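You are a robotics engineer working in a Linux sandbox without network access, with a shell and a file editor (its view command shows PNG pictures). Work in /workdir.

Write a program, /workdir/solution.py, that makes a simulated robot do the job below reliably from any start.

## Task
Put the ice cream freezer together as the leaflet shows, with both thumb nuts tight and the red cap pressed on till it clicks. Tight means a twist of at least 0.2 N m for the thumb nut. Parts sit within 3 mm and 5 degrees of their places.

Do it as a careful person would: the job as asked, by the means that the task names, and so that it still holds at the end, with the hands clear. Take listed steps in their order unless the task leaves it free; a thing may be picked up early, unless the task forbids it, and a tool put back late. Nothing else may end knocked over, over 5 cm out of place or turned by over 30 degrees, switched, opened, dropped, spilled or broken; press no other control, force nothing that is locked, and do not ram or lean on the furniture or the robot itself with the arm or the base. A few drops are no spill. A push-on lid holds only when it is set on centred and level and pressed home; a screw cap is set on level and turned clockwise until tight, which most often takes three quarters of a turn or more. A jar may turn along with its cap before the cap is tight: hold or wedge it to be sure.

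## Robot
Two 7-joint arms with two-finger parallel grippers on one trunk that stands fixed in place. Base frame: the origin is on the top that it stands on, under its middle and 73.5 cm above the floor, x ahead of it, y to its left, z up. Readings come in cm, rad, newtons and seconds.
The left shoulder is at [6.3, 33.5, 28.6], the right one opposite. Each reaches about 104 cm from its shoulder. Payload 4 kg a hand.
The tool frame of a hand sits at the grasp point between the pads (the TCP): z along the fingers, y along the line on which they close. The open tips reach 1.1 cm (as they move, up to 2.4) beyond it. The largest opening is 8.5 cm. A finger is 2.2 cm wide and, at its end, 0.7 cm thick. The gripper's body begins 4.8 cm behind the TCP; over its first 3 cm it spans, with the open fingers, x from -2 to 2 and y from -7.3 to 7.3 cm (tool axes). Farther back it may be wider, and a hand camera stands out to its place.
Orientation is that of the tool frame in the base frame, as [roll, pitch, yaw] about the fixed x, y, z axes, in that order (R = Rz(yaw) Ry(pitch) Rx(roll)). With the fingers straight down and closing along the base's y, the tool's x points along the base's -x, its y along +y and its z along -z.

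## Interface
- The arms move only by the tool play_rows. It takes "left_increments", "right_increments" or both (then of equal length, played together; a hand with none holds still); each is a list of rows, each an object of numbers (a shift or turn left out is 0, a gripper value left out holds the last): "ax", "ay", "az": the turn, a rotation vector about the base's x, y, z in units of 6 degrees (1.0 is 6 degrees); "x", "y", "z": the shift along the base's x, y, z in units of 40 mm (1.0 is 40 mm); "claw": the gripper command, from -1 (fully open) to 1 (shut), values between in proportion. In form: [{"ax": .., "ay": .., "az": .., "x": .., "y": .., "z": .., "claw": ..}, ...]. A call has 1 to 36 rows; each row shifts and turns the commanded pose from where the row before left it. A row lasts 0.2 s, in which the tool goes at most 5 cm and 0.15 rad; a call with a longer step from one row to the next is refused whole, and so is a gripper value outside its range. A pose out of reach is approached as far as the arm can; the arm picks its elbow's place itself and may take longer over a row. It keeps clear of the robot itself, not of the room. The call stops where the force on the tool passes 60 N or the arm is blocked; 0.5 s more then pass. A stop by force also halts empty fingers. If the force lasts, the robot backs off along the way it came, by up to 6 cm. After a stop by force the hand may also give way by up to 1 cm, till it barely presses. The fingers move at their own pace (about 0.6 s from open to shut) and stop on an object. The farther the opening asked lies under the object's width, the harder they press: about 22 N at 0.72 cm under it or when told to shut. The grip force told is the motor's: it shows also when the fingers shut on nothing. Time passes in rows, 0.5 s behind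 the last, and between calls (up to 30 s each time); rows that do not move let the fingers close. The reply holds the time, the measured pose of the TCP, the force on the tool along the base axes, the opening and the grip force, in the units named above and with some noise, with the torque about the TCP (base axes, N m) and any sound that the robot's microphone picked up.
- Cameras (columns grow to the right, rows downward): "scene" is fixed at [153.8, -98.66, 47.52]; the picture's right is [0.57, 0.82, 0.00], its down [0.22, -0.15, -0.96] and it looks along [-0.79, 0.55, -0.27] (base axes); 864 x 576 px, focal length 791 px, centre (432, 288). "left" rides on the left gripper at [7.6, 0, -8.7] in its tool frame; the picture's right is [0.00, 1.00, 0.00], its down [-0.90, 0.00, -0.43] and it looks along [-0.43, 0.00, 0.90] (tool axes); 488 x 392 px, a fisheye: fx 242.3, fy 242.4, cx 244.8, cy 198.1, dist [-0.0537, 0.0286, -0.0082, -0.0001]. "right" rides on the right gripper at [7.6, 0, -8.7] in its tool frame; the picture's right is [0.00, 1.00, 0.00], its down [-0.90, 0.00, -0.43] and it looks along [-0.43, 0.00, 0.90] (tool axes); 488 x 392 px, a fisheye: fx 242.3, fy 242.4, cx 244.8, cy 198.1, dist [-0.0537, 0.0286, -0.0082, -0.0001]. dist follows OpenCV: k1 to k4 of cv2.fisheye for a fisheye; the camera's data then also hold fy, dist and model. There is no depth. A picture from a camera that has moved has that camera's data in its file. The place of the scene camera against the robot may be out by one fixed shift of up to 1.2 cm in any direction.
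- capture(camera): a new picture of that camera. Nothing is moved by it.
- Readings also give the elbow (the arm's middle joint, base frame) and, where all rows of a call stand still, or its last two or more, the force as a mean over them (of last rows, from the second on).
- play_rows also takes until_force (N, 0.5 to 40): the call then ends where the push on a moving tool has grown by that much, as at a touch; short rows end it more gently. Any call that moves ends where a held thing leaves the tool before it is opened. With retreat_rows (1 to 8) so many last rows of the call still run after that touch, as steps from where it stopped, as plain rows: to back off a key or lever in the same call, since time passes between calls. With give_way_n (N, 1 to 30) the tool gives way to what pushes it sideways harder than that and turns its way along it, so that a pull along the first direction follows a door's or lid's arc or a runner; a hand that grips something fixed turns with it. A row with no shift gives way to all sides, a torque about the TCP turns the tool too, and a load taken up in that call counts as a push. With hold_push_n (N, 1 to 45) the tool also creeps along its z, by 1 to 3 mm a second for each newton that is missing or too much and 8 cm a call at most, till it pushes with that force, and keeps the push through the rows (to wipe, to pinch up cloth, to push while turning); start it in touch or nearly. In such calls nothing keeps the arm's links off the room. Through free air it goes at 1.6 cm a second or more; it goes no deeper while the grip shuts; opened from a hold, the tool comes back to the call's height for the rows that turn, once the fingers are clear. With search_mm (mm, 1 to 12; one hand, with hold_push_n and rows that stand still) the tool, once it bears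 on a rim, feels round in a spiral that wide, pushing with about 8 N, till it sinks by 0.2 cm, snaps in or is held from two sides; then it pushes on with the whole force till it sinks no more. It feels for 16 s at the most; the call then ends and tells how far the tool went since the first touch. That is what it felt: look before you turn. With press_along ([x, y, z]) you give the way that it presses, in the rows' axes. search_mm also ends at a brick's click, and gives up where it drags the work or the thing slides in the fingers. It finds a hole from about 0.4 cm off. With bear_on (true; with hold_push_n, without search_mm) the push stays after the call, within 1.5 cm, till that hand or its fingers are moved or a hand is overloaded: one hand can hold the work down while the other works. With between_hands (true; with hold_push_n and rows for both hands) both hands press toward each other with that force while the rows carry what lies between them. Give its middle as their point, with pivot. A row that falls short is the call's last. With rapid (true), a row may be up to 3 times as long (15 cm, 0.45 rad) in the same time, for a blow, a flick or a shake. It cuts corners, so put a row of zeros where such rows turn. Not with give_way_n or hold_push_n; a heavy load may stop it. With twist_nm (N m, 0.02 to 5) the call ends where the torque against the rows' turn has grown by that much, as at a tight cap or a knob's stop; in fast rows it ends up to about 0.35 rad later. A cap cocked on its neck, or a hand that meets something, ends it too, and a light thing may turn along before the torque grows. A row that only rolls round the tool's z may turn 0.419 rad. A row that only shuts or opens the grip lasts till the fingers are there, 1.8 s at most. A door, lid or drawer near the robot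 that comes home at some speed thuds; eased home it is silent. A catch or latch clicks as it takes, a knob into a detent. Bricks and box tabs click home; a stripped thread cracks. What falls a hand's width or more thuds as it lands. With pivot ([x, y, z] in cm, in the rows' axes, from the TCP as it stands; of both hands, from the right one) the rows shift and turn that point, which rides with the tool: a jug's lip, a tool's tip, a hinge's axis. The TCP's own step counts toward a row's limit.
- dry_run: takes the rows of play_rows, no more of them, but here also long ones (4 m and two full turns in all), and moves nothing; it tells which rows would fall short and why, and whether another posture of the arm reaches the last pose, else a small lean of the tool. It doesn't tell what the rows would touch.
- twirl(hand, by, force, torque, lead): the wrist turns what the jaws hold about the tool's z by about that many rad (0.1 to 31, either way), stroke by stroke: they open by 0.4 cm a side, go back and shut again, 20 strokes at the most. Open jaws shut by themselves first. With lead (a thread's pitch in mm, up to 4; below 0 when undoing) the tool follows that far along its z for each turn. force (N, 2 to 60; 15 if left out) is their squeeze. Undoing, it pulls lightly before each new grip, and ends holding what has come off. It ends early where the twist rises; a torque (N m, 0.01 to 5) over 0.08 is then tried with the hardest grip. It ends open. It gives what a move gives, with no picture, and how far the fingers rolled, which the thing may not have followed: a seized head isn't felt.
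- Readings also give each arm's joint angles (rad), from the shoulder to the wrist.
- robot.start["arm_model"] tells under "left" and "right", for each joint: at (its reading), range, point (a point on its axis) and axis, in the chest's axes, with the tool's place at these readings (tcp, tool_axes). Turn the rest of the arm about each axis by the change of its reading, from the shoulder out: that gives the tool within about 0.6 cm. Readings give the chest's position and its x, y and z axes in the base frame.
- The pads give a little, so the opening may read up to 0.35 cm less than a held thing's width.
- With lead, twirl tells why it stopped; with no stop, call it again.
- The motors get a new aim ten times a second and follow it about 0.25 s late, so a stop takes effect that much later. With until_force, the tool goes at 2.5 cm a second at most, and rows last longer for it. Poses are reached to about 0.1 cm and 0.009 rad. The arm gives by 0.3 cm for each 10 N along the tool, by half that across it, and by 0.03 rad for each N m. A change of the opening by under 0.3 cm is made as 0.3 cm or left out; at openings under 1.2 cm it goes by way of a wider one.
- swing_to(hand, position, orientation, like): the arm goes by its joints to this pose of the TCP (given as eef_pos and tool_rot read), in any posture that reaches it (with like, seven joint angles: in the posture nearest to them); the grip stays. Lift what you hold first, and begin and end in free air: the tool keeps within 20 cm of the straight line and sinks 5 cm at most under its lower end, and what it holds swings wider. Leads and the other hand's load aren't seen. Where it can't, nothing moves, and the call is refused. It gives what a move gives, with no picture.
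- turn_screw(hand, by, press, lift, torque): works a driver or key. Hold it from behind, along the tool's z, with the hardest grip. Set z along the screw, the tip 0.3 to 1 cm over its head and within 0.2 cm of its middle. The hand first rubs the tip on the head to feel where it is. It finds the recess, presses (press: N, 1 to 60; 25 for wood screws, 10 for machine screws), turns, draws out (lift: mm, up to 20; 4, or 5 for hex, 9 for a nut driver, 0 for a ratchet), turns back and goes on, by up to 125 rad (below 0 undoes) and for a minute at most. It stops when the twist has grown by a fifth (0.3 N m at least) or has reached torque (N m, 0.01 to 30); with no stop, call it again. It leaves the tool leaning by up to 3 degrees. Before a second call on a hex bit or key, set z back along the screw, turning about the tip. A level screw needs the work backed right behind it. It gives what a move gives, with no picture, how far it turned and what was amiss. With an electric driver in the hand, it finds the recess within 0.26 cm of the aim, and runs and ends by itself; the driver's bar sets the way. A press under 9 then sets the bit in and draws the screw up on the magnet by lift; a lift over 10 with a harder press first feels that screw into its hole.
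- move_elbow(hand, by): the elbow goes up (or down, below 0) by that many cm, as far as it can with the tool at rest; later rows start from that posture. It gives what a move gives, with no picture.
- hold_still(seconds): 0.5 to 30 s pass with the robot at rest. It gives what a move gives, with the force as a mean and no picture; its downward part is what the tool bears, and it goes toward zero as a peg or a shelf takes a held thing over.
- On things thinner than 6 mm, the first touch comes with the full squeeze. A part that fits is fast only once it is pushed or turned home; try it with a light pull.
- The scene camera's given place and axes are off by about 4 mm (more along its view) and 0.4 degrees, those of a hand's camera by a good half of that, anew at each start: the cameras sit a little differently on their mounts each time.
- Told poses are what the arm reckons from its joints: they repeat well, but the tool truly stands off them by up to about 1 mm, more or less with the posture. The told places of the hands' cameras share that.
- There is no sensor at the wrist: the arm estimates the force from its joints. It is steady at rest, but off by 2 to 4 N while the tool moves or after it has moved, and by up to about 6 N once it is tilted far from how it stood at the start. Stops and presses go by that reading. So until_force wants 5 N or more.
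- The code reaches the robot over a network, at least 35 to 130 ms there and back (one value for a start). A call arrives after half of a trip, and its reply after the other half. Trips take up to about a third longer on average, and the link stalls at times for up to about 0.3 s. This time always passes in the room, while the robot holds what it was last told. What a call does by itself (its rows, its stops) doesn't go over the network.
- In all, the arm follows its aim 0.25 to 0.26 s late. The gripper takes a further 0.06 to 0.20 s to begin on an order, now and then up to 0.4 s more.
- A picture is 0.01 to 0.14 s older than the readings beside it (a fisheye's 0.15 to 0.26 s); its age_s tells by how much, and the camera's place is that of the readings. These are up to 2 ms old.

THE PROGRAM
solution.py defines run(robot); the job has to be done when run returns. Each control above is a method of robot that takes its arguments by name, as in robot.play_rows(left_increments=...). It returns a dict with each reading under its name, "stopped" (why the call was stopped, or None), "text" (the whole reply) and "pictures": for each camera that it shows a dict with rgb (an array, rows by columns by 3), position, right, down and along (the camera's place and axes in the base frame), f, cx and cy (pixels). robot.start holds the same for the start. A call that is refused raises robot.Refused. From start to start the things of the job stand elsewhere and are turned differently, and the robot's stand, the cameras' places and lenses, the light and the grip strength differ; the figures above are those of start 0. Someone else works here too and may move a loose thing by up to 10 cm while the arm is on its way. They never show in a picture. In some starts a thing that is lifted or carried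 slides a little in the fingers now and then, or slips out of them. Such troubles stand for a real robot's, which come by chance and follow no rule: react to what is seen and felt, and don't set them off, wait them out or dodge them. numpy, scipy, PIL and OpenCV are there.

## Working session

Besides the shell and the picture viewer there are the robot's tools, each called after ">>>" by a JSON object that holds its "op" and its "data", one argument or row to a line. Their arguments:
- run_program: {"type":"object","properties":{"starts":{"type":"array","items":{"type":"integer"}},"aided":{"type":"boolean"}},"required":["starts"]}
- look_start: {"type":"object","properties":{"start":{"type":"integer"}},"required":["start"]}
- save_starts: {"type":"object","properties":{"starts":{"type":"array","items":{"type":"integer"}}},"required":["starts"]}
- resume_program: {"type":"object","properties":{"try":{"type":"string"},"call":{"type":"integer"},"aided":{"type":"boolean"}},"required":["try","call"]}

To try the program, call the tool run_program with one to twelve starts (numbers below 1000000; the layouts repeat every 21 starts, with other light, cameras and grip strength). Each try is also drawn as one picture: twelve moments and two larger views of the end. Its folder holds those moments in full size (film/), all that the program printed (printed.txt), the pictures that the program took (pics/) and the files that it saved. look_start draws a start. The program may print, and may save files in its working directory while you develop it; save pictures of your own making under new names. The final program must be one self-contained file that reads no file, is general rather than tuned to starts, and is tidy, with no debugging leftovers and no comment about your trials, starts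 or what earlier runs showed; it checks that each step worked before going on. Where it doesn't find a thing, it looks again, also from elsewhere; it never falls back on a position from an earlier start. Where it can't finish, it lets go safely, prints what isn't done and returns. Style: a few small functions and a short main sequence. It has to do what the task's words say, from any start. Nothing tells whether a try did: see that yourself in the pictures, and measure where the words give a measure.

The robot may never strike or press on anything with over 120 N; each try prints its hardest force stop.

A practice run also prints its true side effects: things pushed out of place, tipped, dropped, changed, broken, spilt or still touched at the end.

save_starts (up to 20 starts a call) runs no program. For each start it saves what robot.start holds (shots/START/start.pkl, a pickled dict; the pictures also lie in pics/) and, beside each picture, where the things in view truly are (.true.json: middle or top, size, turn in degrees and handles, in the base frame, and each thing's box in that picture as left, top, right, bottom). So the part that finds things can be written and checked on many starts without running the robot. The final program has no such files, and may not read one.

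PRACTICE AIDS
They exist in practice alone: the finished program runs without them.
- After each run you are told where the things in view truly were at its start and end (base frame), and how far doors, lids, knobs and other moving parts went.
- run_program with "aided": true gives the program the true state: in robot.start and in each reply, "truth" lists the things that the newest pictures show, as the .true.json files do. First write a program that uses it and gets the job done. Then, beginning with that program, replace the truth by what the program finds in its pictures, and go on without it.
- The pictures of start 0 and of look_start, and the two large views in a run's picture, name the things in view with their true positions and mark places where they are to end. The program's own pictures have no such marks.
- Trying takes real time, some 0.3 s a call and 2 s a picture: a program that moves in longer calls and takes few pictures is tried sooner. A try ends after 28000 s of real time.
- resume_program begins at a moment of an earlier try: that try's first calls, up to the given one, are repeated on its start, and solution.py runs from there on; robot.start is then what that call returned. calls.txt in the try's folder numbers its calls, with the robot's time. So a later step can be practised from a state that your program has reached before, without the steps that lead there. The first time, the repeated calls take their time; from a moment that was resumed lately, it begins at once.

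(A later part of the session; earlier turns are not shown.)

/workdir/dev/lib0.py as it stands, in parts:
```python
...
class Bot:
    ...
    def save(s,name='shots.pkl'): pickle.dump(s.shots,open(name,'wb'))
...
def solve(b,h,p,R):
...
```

View /workdir/tmp/a.png

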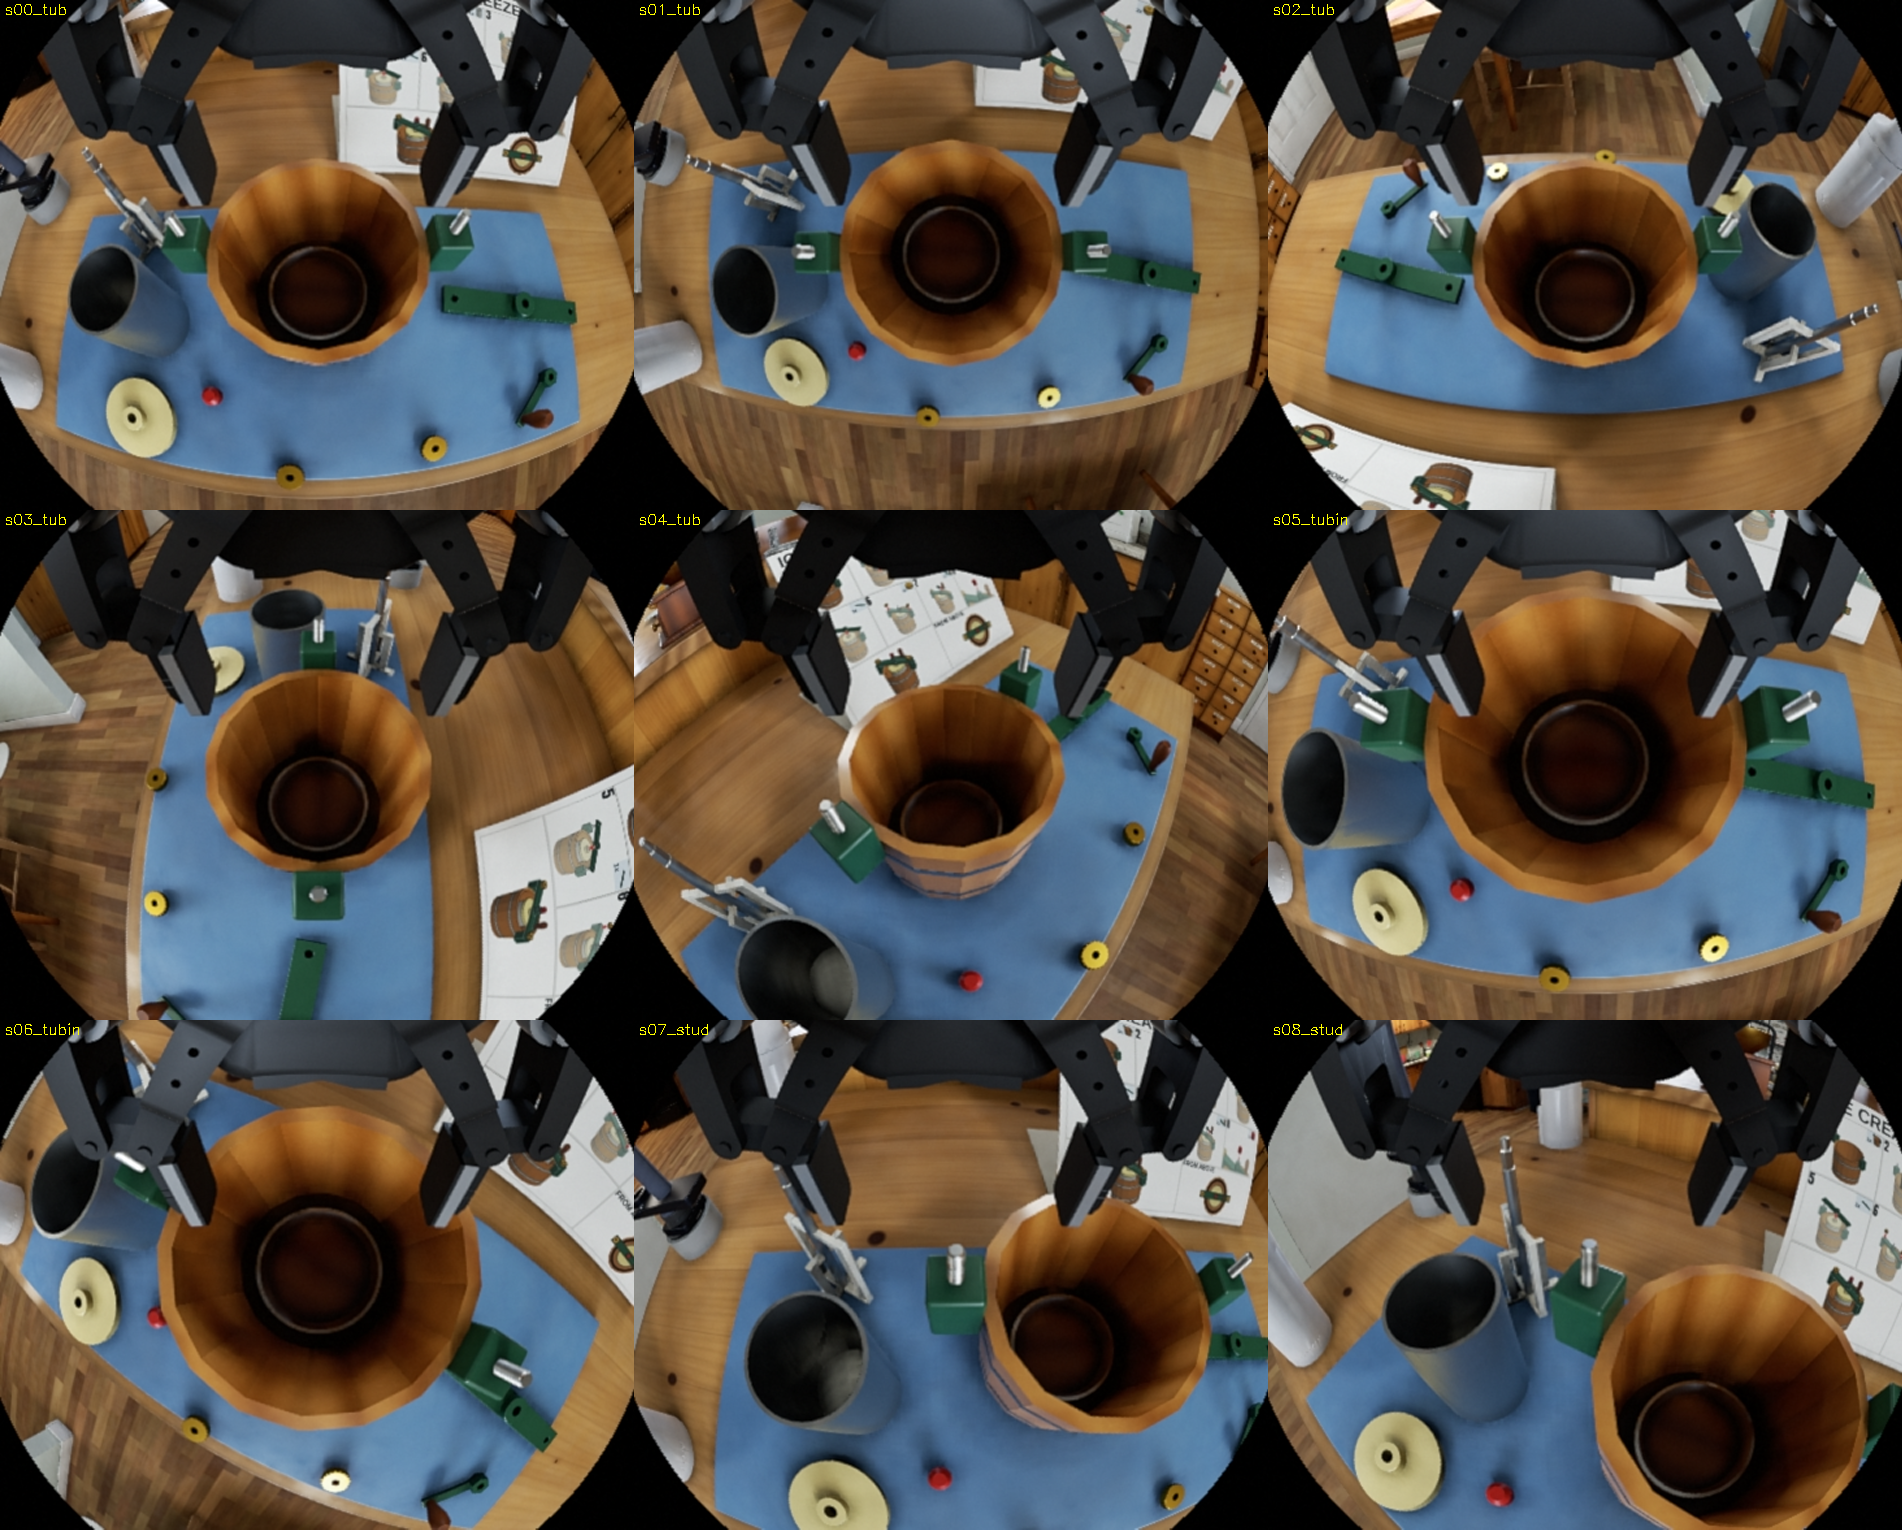

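```bash
cd /workdir; grep -n -B2 -A1 stopped runs/007_start9/printed.txt | cut -c1-220; python3 - <<'E'
import pickle,cv2,numpy as np
S=pickle.load(open('/workdir/runs/007_start9/shots.pkl','rb'))
ims=[]
for i in [9,10,11,12,13,14,15,16,17,18,19,20,21,22]:
    im=S[i]['rgb'][::-1,::-1,::-1]
    h={9:85,10:85,15:85,20:150,21:85,22:85,11:85,12:85,13:85,14:85}.get(i,45)
    oy={11:25,12:35,13:35,14:35}.get(i,0)
    c=im[194+oy-h:194+oy+h,243-h:243+h]
    c=cv2.resize(c,(480,480),interpolation=cv2.INTER_CUBIC); cv2.putText(c,str(i),(4,14),0,0.5,(0,255,255),1); ims.append(c)
while len(ims)%4: ims.append(np.zeros_like(ims[0]))
cv2.imwrite('/workdir/tmp/a.png',np.vstack([np.hstack(ims[i:i+4]) for i in range(0,len(ims),4)]))
E
```

```text
51-go right [ 30.96 -32.76  30.  ] err [0.1 0.  0. ] [-0.31 -0.39 -0.09] F [0.7, -0.4, -0.5] q [-1.2  -0.04 -0.99  1.92 -0.16  1.36 -0.79]
52-travel right [ 40.1  -25.52  30.  ] err [-0.05  0.02  0.  ] [ 0.28 -0.08  0.03] F [-1.9, 0.2, -0.3] q [-0.09  0.36 -0.85  1.67  0.56  1.56 -2.44] plan [ 0.53  0.25 -0.01  1.69  0.37  1.44 -2.2 ]
53:   stopped: stopped in row 7 (right hand): the force on the tool passed its limit at 95 N (the readings are from after the stop); the commanded pose is now the measured one
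54-go right [ 40.1  -25.52   5.54] err [0.41 0.39 6.97] [ 5.89 -2.32  1.02] F [-1.8, 2.2, -2.3] q [-0.04  0.57 -0.74  2.01  0.79  1.04 -2.74]
```

View /workdir/tmp/a.png

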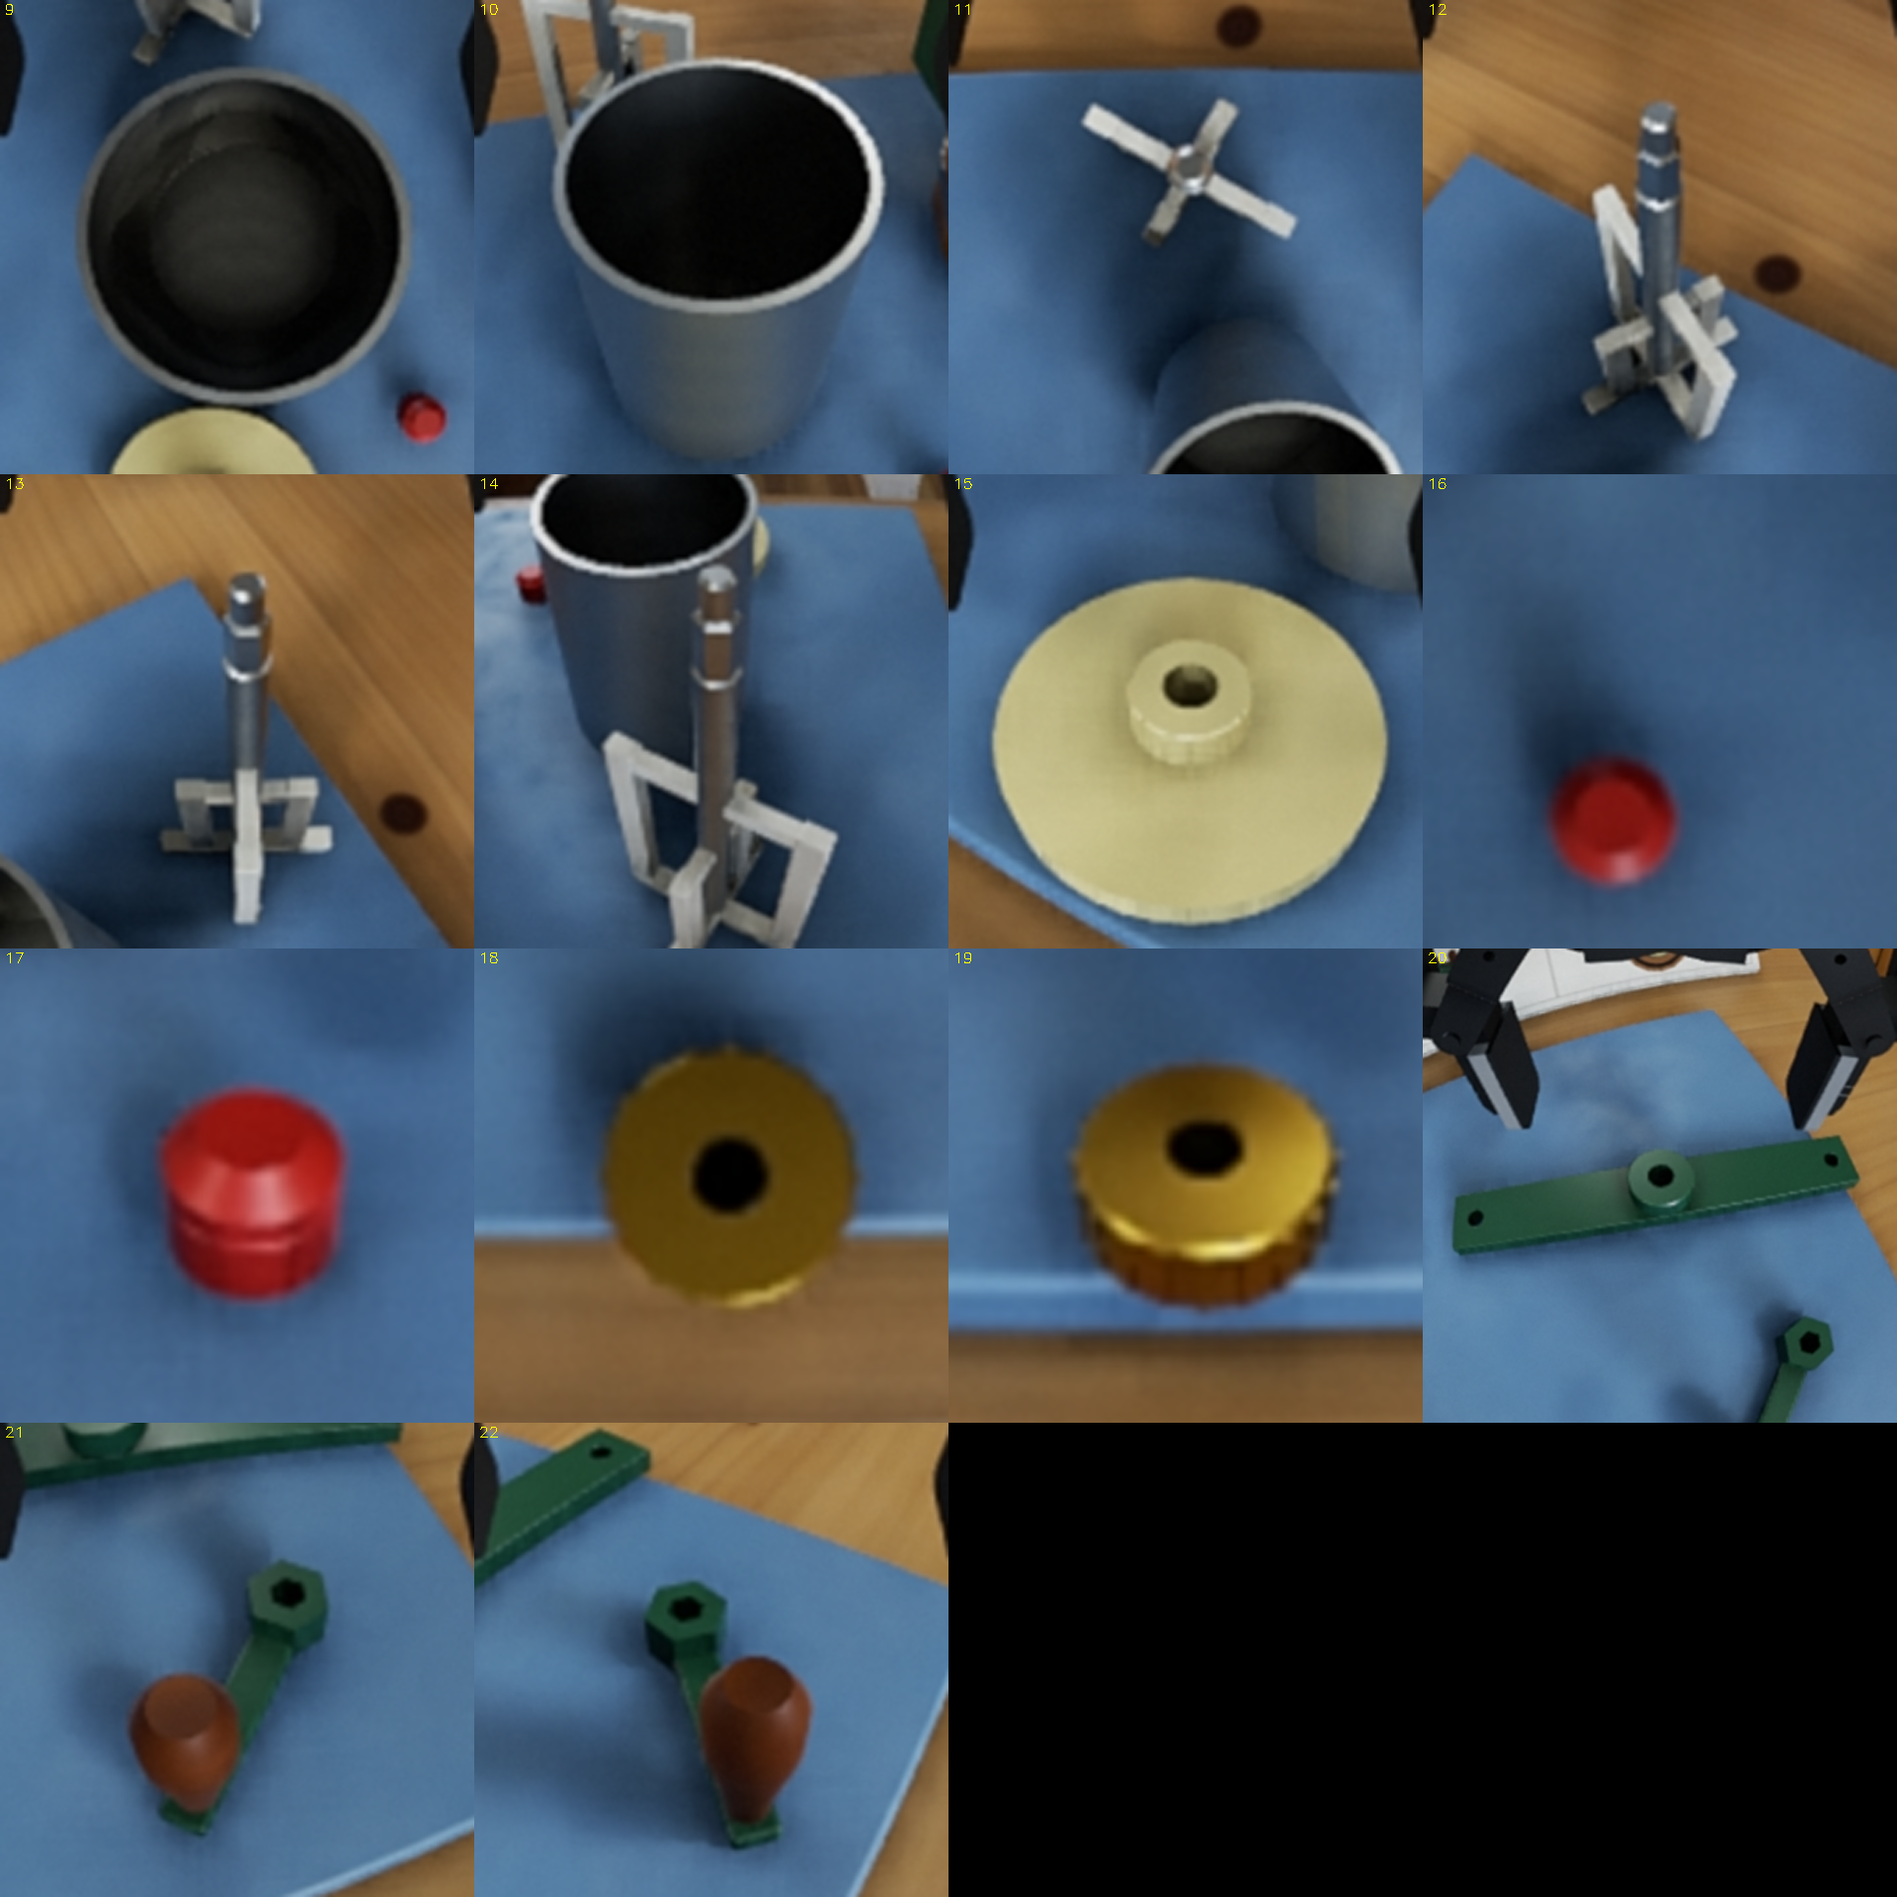

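```bash
cd /workdir; cat > dev/vis.py <<'E'
import numpy as np, cv2, pickle
from scipy.spatial.transform import Rotation as Rot
np.set_printoptions(precision=3, suppress=True, linewidth=170)
def rv(v): return Rot.from_rotvec(v).as_matrix()
def vr(R): return Rot.from_matrix(R).as_rotvec()
def unit(v): v=np.asarray(v,float); return v/np.maximum(np.linalg.norm(v,axis=-1,keepdims=True),1e-12)
def pose(p=(0,0,0),R=np.eye(3)):
    T=np.eye(4); T[:3,:3]=R; T[:3,3]=p; return T
def delta(d): return pose(d[:3],rv(d[3:6]))
def inv(T): return pose(-T[:3,:3].T@T[:3,3],T[:3,:3].T)
def apply(T,P): return P@T[:3,:3].T+T[:3,3]
class View:
    def __init__(s,pic):
        s.rgb=pic['rgb']; s.img=cv2.GaussianBlur(pic['rgb'].astype(np.float32),(0,0),0.7)
        U,_,V=np.linalg.svd(np.column_stack([pic['right'],pic['down'],pic['along']]))
        s.told=pose(pic['position'],U@V); s.T=s.told
        s.f=np.array([pic['f'],pic.get('fy',pic['f'])]); s.c=np.array([pic['cx'],pic['cy']]); s.k=pic.get('dist')
        s.pic=pic
    def pix(s,C):
        if s.k is None: return C[...,:2]/C[...,2:]*s.f+s.c
        r=np.maximum(np.hypot(C[...,0],C[...,1]),1e-9); t=np.arctan2(r,C[...,2]); t2=np.minimum(t*t,2.2); k=s.k
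        return C[...,:2]*(t*(1+t2*(k[0]+t2*(k[1]+t2*(k[2]+t2*k[3]))))/r)[...,None]*s.f+s.c
    def project(s,P): return s.pix(apply(inv(s.T),P))
    def rays(s,uv):
        m=(np.asarray(uv,float)-s.c)/s.f
        if s.k is None: return unit(np.concatenate([m,np.ones_like(m[...,:1])],-1))@s.T[:3,:3].T
        d=np.maximum(np.linalg.norm(m,axis=-1,keepdims=True),1e-9); t=d; k=s.k
        for _ in range(8): t2=t*t; t=d/(1+t2*(k[0]+t2*(k[1]+t2*(k[2]+t2*k[3]))))
        return np.concatenate([m/d*np.sin(t),np.cos(t)],-1)@s.T[:3,:3].T
def tri(vs,uvs):
    A=np.zeros((3,3));b=np.zeros(3)
    for v,uv in zip(vs,uvs):
        d=v.rays(uv);M=np.eye(3)-np.outer(d,d);A+=M;b+=M@v.T[:3,3]
    X=np.linalg.solve(A,b); return X
def rectify(v,centre,ex,ey,w,h,res=30):
    a=np.arange(-w/2,w/2,1/res); b=np.arange(h/2,-h/2,-1/res)
    P=np.asarray(centre)+a[None,:,None]*np.asarray(ex)+b[:,None,None]*np.asarray(ey)
    uv=v.project(P).astype(np.float32)
    im=cv2.remap(v.rgb,uv[...,0],uv[...,1],cv2.INTER_CUBIC)
    return im
def gridded(im,w,h,res,step=1):
    im=im.copy()
    for x in np.arange(-int(w/2/step),int(w/2/step)+1)*step:
        for y in np.arange(-int(h/2/step),int(h/2/step)+1)*step:
            cv2.circle(im,(int((x+w/2)*res),int((h/2-y)*res)),2 if x==0 or y==0 else 1,(255,0,255) if x==0 or y==0 else (0,255,255),-1)
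    return im
E
cat > tools/ba.py <<'E'
import sys; sys.path.insert(0,'/workdir/dev')
from vis import *
from scipy.optimize import least_squares
S=pickle.load(open(sys.argv[1],'rb'))
V=[View(s) for s in S if s['cam']=='right'][:16]
sift=cv2.SIFT_create(contrastThreshold=0.015)
F=[]
for v in V:
    g=cv2.cvtColor(v.rgb,cv2.COLOR_RGB2GRAY)
    m=(cv2.erode((cv2.GaussianBlur(g,(0,0),2)>35).astype(np.uint8),np.ones((7,7))))
    m[270:]=0
    k,d=sift.detectAndCompute(g,m); F.append((np.array([p.pt for p in k]),d))
bf=cv2.BFMatcher(); M=[]
for i in range(len(V)):
    for j in range(i):
        mm=[a for a,b in bf.knnMatch(F[i][1],F[j][1],k=2) if a.distance<0.7*b.distance]
        if len(mm)>=5: M.append((i,j,F[i][0][[a.queryIdx for a in mm]],F[j][0][[a.trainIdx for a in mm]]))
def res(x):
    for v in V: v.T=v.told@delta(x)
    out=[]
    for i,j,a,b in M:
        ra,rb=V[i].rays(a),V[j].rays(b); t=unit(V[i].T[:3,3]-V[j].T[:3,3])
        out.append(np.einsum('ij,ij->i',np.cross(ra,rb),np.broadcast_to(t,ra.shape))/np.sqrt((np.cross(ra,t)**2).sum(1)+(np.cross(rb,t)**2).sum(1))*242)
    return np.concatenate(out)
r0=res(np.zeros(6)); print(len(r0),np.median(abs(r0)))
o=least_squares(res,np.zeros(6),loss='cauchy',f_scale=0.4,x_scale=[.1]*3+[.005]*3)
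print(o.x[:3],np.degrees(o.x[3:]),np.median(abs(o.fun)))
print(np.sqrt(np.diag(np.linalg.inv(o.jac.T@o.jac)))*0.3)
np.save('/workdir/tmp/mount.npy',o.x)
E
python3 tools/ba.py runs/007_start9/shots.pkl
python3 - <<'E'
import sys; sys.path.insert(0,'/workdir/dev')
from vis import *
S=pickle.load(open('/workdir/runs/007_start9/shots.pkl','rb')); V=[View(s) for s in S]
x=np.load('/workdir/tmp/mount.npy')
for v in V: v.T=v.told@delta(x)
print(inv(pose(*S[0]['tool']))@V[0].told)
ims=[]
for i,z in [(1,14.2),(3,14.2),(1,16.2),(3,16.2)]:
    ims.append(gridded(rectify(V[i],[51.2,-17.1,z],[1,0,0],[0,1,0],26,20,30),26,20,30))
cv2.imwrite('/workdir/tmp/a.png',np.vstack([np.hstack(ims[:2]),np.hstack(ims[2:])])[...,::-1])
E
```

```text
1700 1.573857653039586
[0.057 0.065 0.227] [ 0.081  0.038 -0.012] 1.5142349821006253
[0.014 0.019 0.027 0.    0.    0.001]
[[-0.    -0.903 -0.43   7.582]
 [ 1.    -0.     0.    -0.018]
 [-0.    -0.43   0.903 -8.659]
 [ 0.     0.     0.     1.   ]]
```

View /workdir/tmp/a.png

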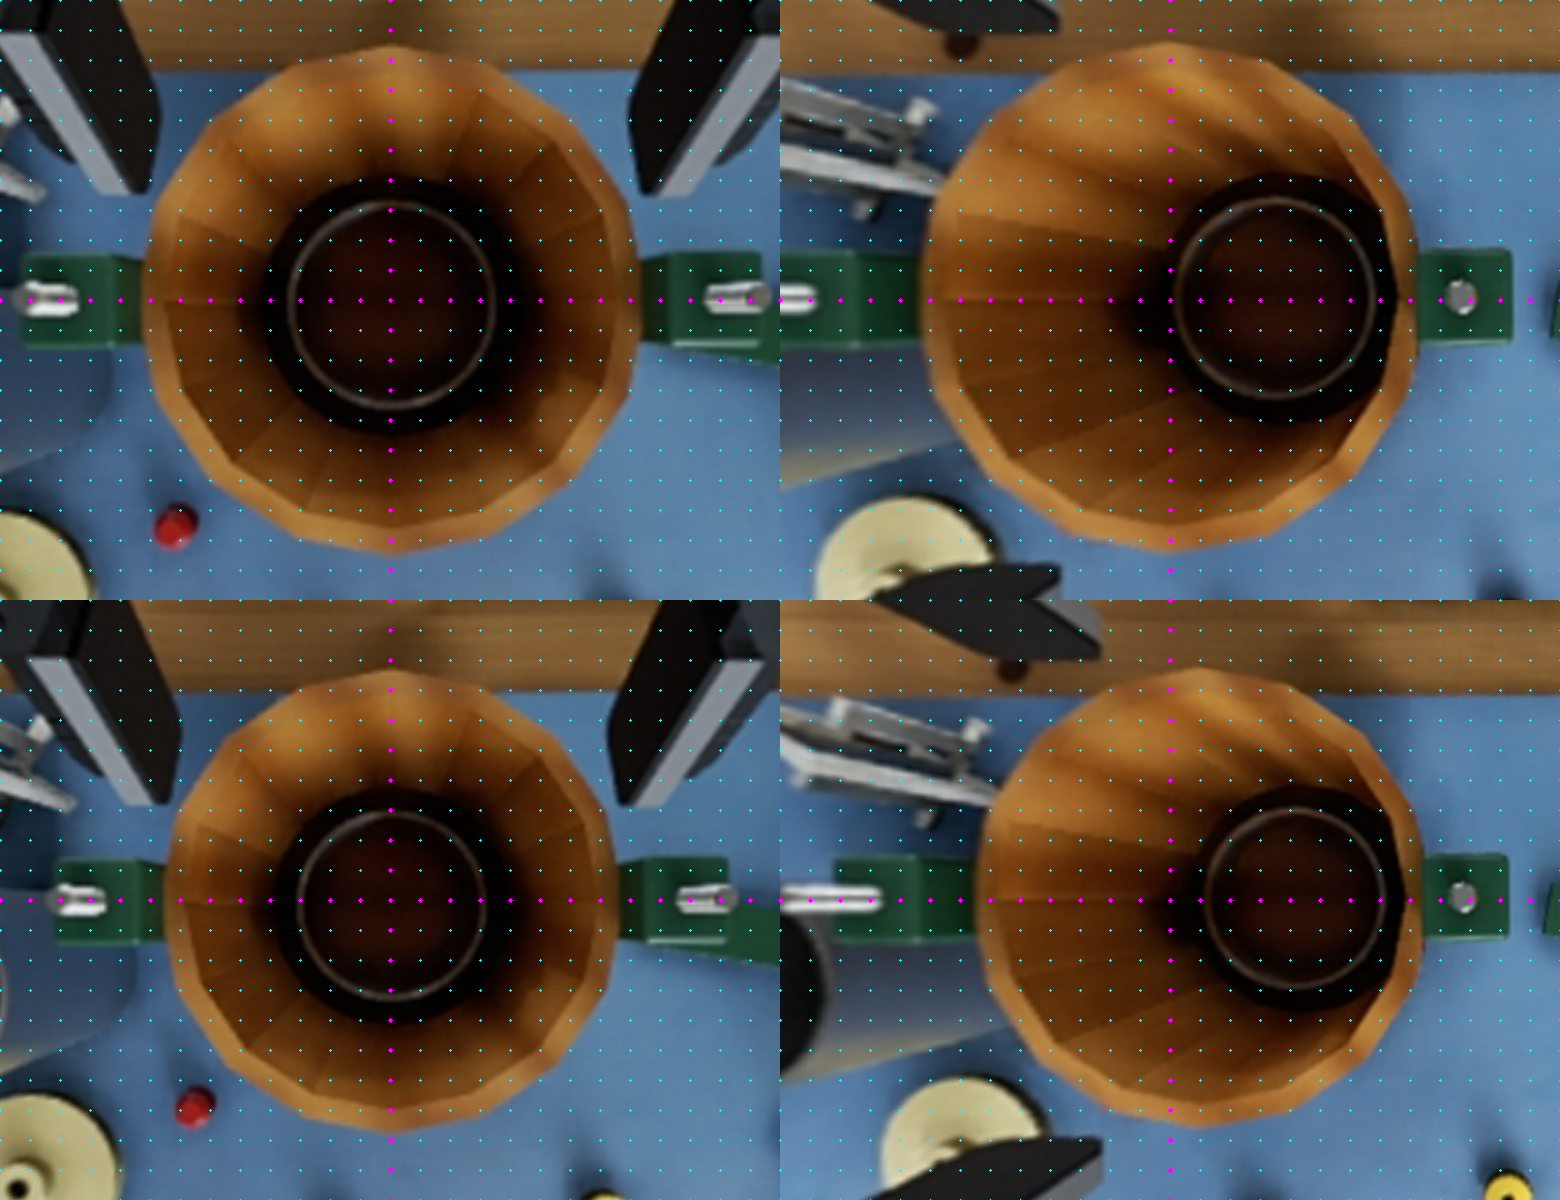

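```bash
cd /workdir; cat >> dev/vis.py <<'E'

def lathe(profile,sides=48,at=(0,0),turn=0.0):
    return dict(kind='lathe',profile=np.array(profile,float),sides=sides,at=np.array([*at,0.0]),turn=turn)
def box(x0,x1,y0,y1,z0,z1):
    return dict(kind='box',lo=np.array([x0,y0,z0],float),hi=np.array([x1,y1,z1],float))
def tube(r0,r1,z0,z1,**kw): return lathe([(r0,z0),(r1,z0),(r1,z1),(r0,z1)],**kw)
def prim_edges(s):
    """segments (a,b) with the normals of the two faces that meet there"""
    E=[]
    if s['kind']=='box':
        I=np.eye(3); lo,hi=s['lo'],s['hi']
        for k in range(3):
            i,j=(k+1)%3,(k+2)%3
            for si in (-1,1):
                for sj in (-1,1):
                    a=lo.copy(); a[i]=hi[i] if si>0 else lo[i]; a[j]=hi[j] if sj>0 else lo[j]; b=a.copy(); b[k]=hi[k]
                    E.append((a,b,si*I[i],sj*I[j]))
        return E
    n=s['sides']; pr=s['profile']; ang=s['turn']+2*np.pi*np.arange(n)/n; c=np.cos(np.pi/n)
    V=np.stack([pr[:,:1]*np.cos(ang),pr[:,:1]*np.sin(ang),pr[:,1:]+0*ang],-1)+s['at']
    d=np.roll(pr,-1,0)-pr; mid=ang+np.pi/n
    N=unit(np.stack([d[:,1:]*np.cos(mid),d[:,1:]*np.sin(mid),-c*d[:,:1]+0*mid],-1))
    for i in range(len(pr)):
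        i1=(i+1)%len(pr)
        for j in range(n):
            if pr[i,0]>0: E.append((V[i,j],V[i,(j+1)%n],N[i-1,j],N[i,j]))
            if abs(d[i,1])>1e-6 and pr[i,0]+pr[i1,0]>0: E.append((V[i,j],V[i1,j],N[i,j-1],N[i,j]))
    return E
def prim_sdf(s,P):
    if s['kind']=='box':
        d=np.maximum(s['lo']-P,P-s['hi']); return np.linalg.norm(np.maximum(d,0),axis=-1)+np.minimum(d.max(-1),0)
    Q=P-s['at']; r=np.hypot(Q[...,0],Q[...,1]); n=s['sides']
    if n<30: r=r*np.cos((np.arctan2(Q[...,1],Q[...,0])-s['turn'])%(2*np.pi/n)-np.pi/n)/np.cos(np.pi/n)
    z=Q[...,2]; best=np.full(r.shape,np.inf); inside=np.zeros(r.shape,bool); pr=s['profile']
    for (r0,z0),(r1,z1) in zip(pr,np.roll(pr,-1,0)):
        if r0==r1==0: continue
        t=np.clip(((r-r0)*(r1-r0)+(z-z0)*(z1-z0))/((r1-r0)**2+(z1-z0)**2),0,1)
        best=np.minimum(best,(r-r0-t*(r1-r0))**2+(z-z0-t*(z1-z0))**2)
        if z0!=z1: inside^=((z0>z)!=(z1>z))&(r<r0+(z-z0)*(r1-r0)/(z1-z0))
    return np.sqrt(best)*np.where(inside,-1,1)
class Model:
    def __init__(s,prims,step=0.15,counts=None):
        s.prims=prims
        E=np.array([e for p in prims for e in prim_edges(p)])
        s.counts=np.maximum(1,np.round(np.linalg.norm(E[:,1]-E[:,0],axis=1)/step)).astype(int) if counts is None else counts
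        idx=np.repeat(np.arange(len(E)),s.counts); t=np.concatenate([(np.arange(n)+.5)/n for n in s.counts])
        E=E[idx]; s.P=E[:,0]+t[:,None]*(E[:,1]-E[:,0]); s.t=unit(E[:,1]-E[:,0]); s.n1=E[:,2]; s.n2=E[:,3]
        s.sharp=(s.n1*s.n2).sum(1)<0.75
        s.size=np.linalg.norm(np.ptp(s.P,axis=0))
    def sdf(s,P): return np.min([prim_sdf(p,P) for p in s.prims],axis=0)
    def visible(s,eye):
        d=unit(eye-s.P); a,b=(s.n1*d).sum(1),(s.n2*d).sum(1)
        sil=a*b<0
        i=np.flatnonzero(sil|(s.sharp&(a>0.15)&(b>0.15)))
        steps=np.geomspace(0.08,s.size,40)
        Q=s.P[i,None]+0.03*unit(s.n1[i]+s.n2[i])[:,None]+d[i,None]*steps[:,None]
        i=i[(s.sdf(Q)>0).all(1)]
        return i,sil[i]
def measure(v,P,t,W):
    uv=v.project(P); tt=unit(v.project(P+0.02*t)-uv); n=np.stack([-tt[:,1],tt[:,0]],1)
    s=np.arange(-W-1,W+1.01,0.5); acc=0
    for o in (-1,0,1):
        g=(uv[:,None]+o*tt[:,None]+s[:,None]*n[:,None]).astype(np.float32)
        acc=acc+cv2.remap(v.img,g[...,0],g[...,1],cv2.INTER_CUBIC)/3
    g=np.linalg.norm(acc[:,2:]-acc[:,:-2],axis=2); s=s[1:-1]
    peak=(g[:,1:-1]>=g[:,:-2])&(g[:,1:-1]>g[:,2:])
    sc=np.where(peak,np.sqrt(g[:,1:-1])*np.exp(-0.5*(s[1:-1]/(0.7*W))**2),0)
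    k=sc.argmax(1)+1; r=np.arange(len(P)); a,b,c=g[r,k-1],g[r,k],g[r,k+1]
    off=s[k]+0.25*(a-c)/np.minimum(a-2*b+c,-1e-6)
    w=np.clip((b-3)/12,0,1)*(sc.max(1)>0)
    w*=(np.linalg.norm(uv-v.c,axis=1)<250)&(uv>3).all(1)&(uv[:,0]<484)&(uv[:,1]<388)
    return uv+np.where(w>0,off,0)[:,None]*n,n,w
def draw(v,pairs,centre,half,out=480,flip=True):
    c=v.project(np.asarray(centre,float)); sc=out/(2*half)
    M=np.array([[sc,0,out/2-sc*c[0]],[0,sc,out/2-sc*c[1]]])
    im=cv2.warpAffine(v.rgb,M,(out,out),flags=cv2.INTER_CUBIC)
    for m,T in pairs:
        i,sil=m.visible(apply(inv(T),v.T[:3,3]))
        for (x,y),s in zip(v.project(apply(T,m.P[i]))*sc+M[:,2],sil):
            if abs(x)<5000 and abs(y)<5000: cv2.circle(im,(int(round(x)),int(round(y))),1 if sc>5 else 0,(255,0,255) if s else (0,255,255),-1)
    return im[::-1,::-1].copy() if flip else im
def sheet(ims,cols,path):
    ims=list(ims)
    while len(ims)%cols: ims.append(np.zeros_like(ims[0]))
    cv2.imwrite(path,np.vstack([np.hstack(ims[i:i+cols]) for i in range(0,len(ims),cols)])[...,::-1])
E
cat > dev/dims.py <<'E'
from vis import *
D=dict(
 tub=dict(R=8.45,Ri=7.6,H=13.0,Rb=7.5,e0=8.4,e1=11.4,ew=1.5,ez0=11.0,ez1=15.0,sx=9.9,sr=0.45,sz=17.6,ringr=4.35,ringR=4.65,ringz=2.4),
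 can=dict(R=4.2,Ri=3.9,H=12.2),
 lid=dict(R=4.65,h=1.0,kr=1.4,H=2.3,hr=0.58),
 bridge=dict(L=11.3,w=1.6,h=1.0,br=1.5,H=2.2,hr=0.58,sx=9.9,sr=0.5),
 nut=dict(R=1.28,hr=0.4,H=1.5),
 cap=dict(R=1.0,h=1.4,r=0.6,H=1.8),
 crank=dict(R=1.25,hr=0.5,h=1.5,aw=0.6,ah=0.6,al=6.8,kx=6.2,r0=0.5,r1=1.05,z1=4.3,r2=0.62,H=5.7,rm=0.85,zm=2.8,r3=0.95,z3=5.1),
 dasher=dict(sr=0.5,z1=15.4,hr=0.5,z2=17.0,tr=0.35,H=18.2,fw=3.7,ft=0.3,fz=9.0,bar=0.7,gw=2.4,gz=5.5),
)
def build(name,d):
    g=type('g',(),d)
    if name=='tub':
        return [lathe([(0,0),(g.Rb,0),(g.R,g.H),(g.Ri,g.H),(g.Rb-g.R+g.Ri+0.08,1.2),(0,1.2)],16),tube(g.ringr,g.ringR,1.2,g.ringz),
            box(g.e0,g.e1,-g.ew,g.ew,g.ez0,g.ez1),box(-g.e1,-g.e0,-g.ew,g.ew,g.ez0,g.ez1),tube(0,g.sr,14,g.sz,at=(g.sx,0)),tube(0,g.sr,14,g.sz,at=(-g.sx,0))]
    if name=='can': return [lathe([(0,0),(g.R,0),(g.R,g.H),(g.Ri,g.H),(g.Ri,0.3),(0,0.3)])]
    if name=='lid': return [lathe([(g.hr,0),(g.R,0),(g.R,g.h),(g.kr,g.h),(g.kr,g.H),(g.hr,g.H)])]
    if name=='bridge': return [box(-g.L,g.L,-g.w,g.w,0,g.h),tube(g.hr,g.br,g.h,g.H),tube(0,g.sr,g.h-0.01,g.h+0.002,at=(g.sx,0)),tube(0,g.sr,g.h-0.01,g.h+0.002,at=(-g.sx,0))]
    if name=='nut': return [tube(g.hr,g.R,0,g.H)]
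    if name=='cap': return [lathe([(0,0),(g.R,0),(g.R,g.h),(g.r,g.H),(0,g.H)])]
    if name=='crank': return [tube(g.hr,g.R,0,g.h,sides=6,turn=0),box(0.9,g.al,-g.aw,g.aw,0,g.ah),lathe([(0,0.3),(g.r0,0.3),(g.rm,g.zm),(g.r1,g.z1),(g.r3,g.z3),(g.r2,g.H),(0,g.H)],at=(g.kx,0))]
    if name=='dasher':
        o=[tube(0,g.sr,0,g.z1),tube(0,g.hr,g.z1,g.z2,sides=6),tube(0,g.tr,g.z2,g.H)]
        o+=[box(-g.fw,g.fw,-g.ft,g.ft,0,g.bar),box(-g.fw,g.fw,-g.ft,g.ft,g.fz-g.bar,g.fz),box(g.fw-g.bar,g.fw,-g.ft,g.ft,0,g.fz),box(-g.fw,g.bar-g.fw,-g.ft,g.ft,0,g.fz)]
        o+=[box(-g.ft,g.ft,-3.65,3.65,0,g.bar),box(-g.ft,g.ft,-g.gw,g.gw,g.gz-g.bar,g.gz),box(-g.ft,g.ft,g.gw-g.bar,g.gw,0,g.gz),box(-g.ft,g.ft,-g.gw,g.bar-g.gw,0,g.gz)]
        return o
E
cat > tools/show1.py <<'E'
import sys; sys.path.insert(0,'/workdir/dev')
from dims import *
S=pickle.load(open('/workdir/runs/007_start9/shots.pkl','rb')); V=[View(s) for s in S]
x=np.load('/workdir/tmp/mount.npy')
for v in V: v.T=v.told@delta(x)
def P(x,y,yaw): return pose([x,y,1.2],rv([0,0,np.radians(yaw)]))
cr=P(77.9,-31.7,-134)@pose([-2.95,0,0])
T=dict(tub=P(51.2,-17.1,0),can=P(32.2,-20.7,0),dasher=P(29.6,-9.6,-29),lid=P(30.9,-32.6,75),bridge=P(76.8,-19.6,170),crank=cr,nut=P(48.4,-36.9,0),cap=P(40.1,-28.6,0))
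M={k:Model(build(k,D[k])) for k in D}
ims=[]
for n,i,z,h in [('tub',4,8,130),('tub',7,13,190),('can',10,7,70),('dasher',8,9,80),('dasher',12,11,75),('dasher',13,11,75),('dasher',14,11,75),('dasher',2,9,65),('lid',15,1,80),('cap',17,1,25),('nut',19,1,30),('bridge',20,1,150),('crank',21,2,100),('crank',22,2,100),('crank',20,2,90),('dasher',4,9,70)]:
    ims.append(draw(V[i],[(M[n],T[n])],T[n][:3,3]+[0,0,z]+(T[n][:3,0]*3 if n=='crank' else 0),h))
sheet(ims,4,'/workdir/tmp/a.png')
E
time python3 tools/show1.py
```

```text
real	0m0.871s
user	0m0.993s
sys	0m0.114s
```

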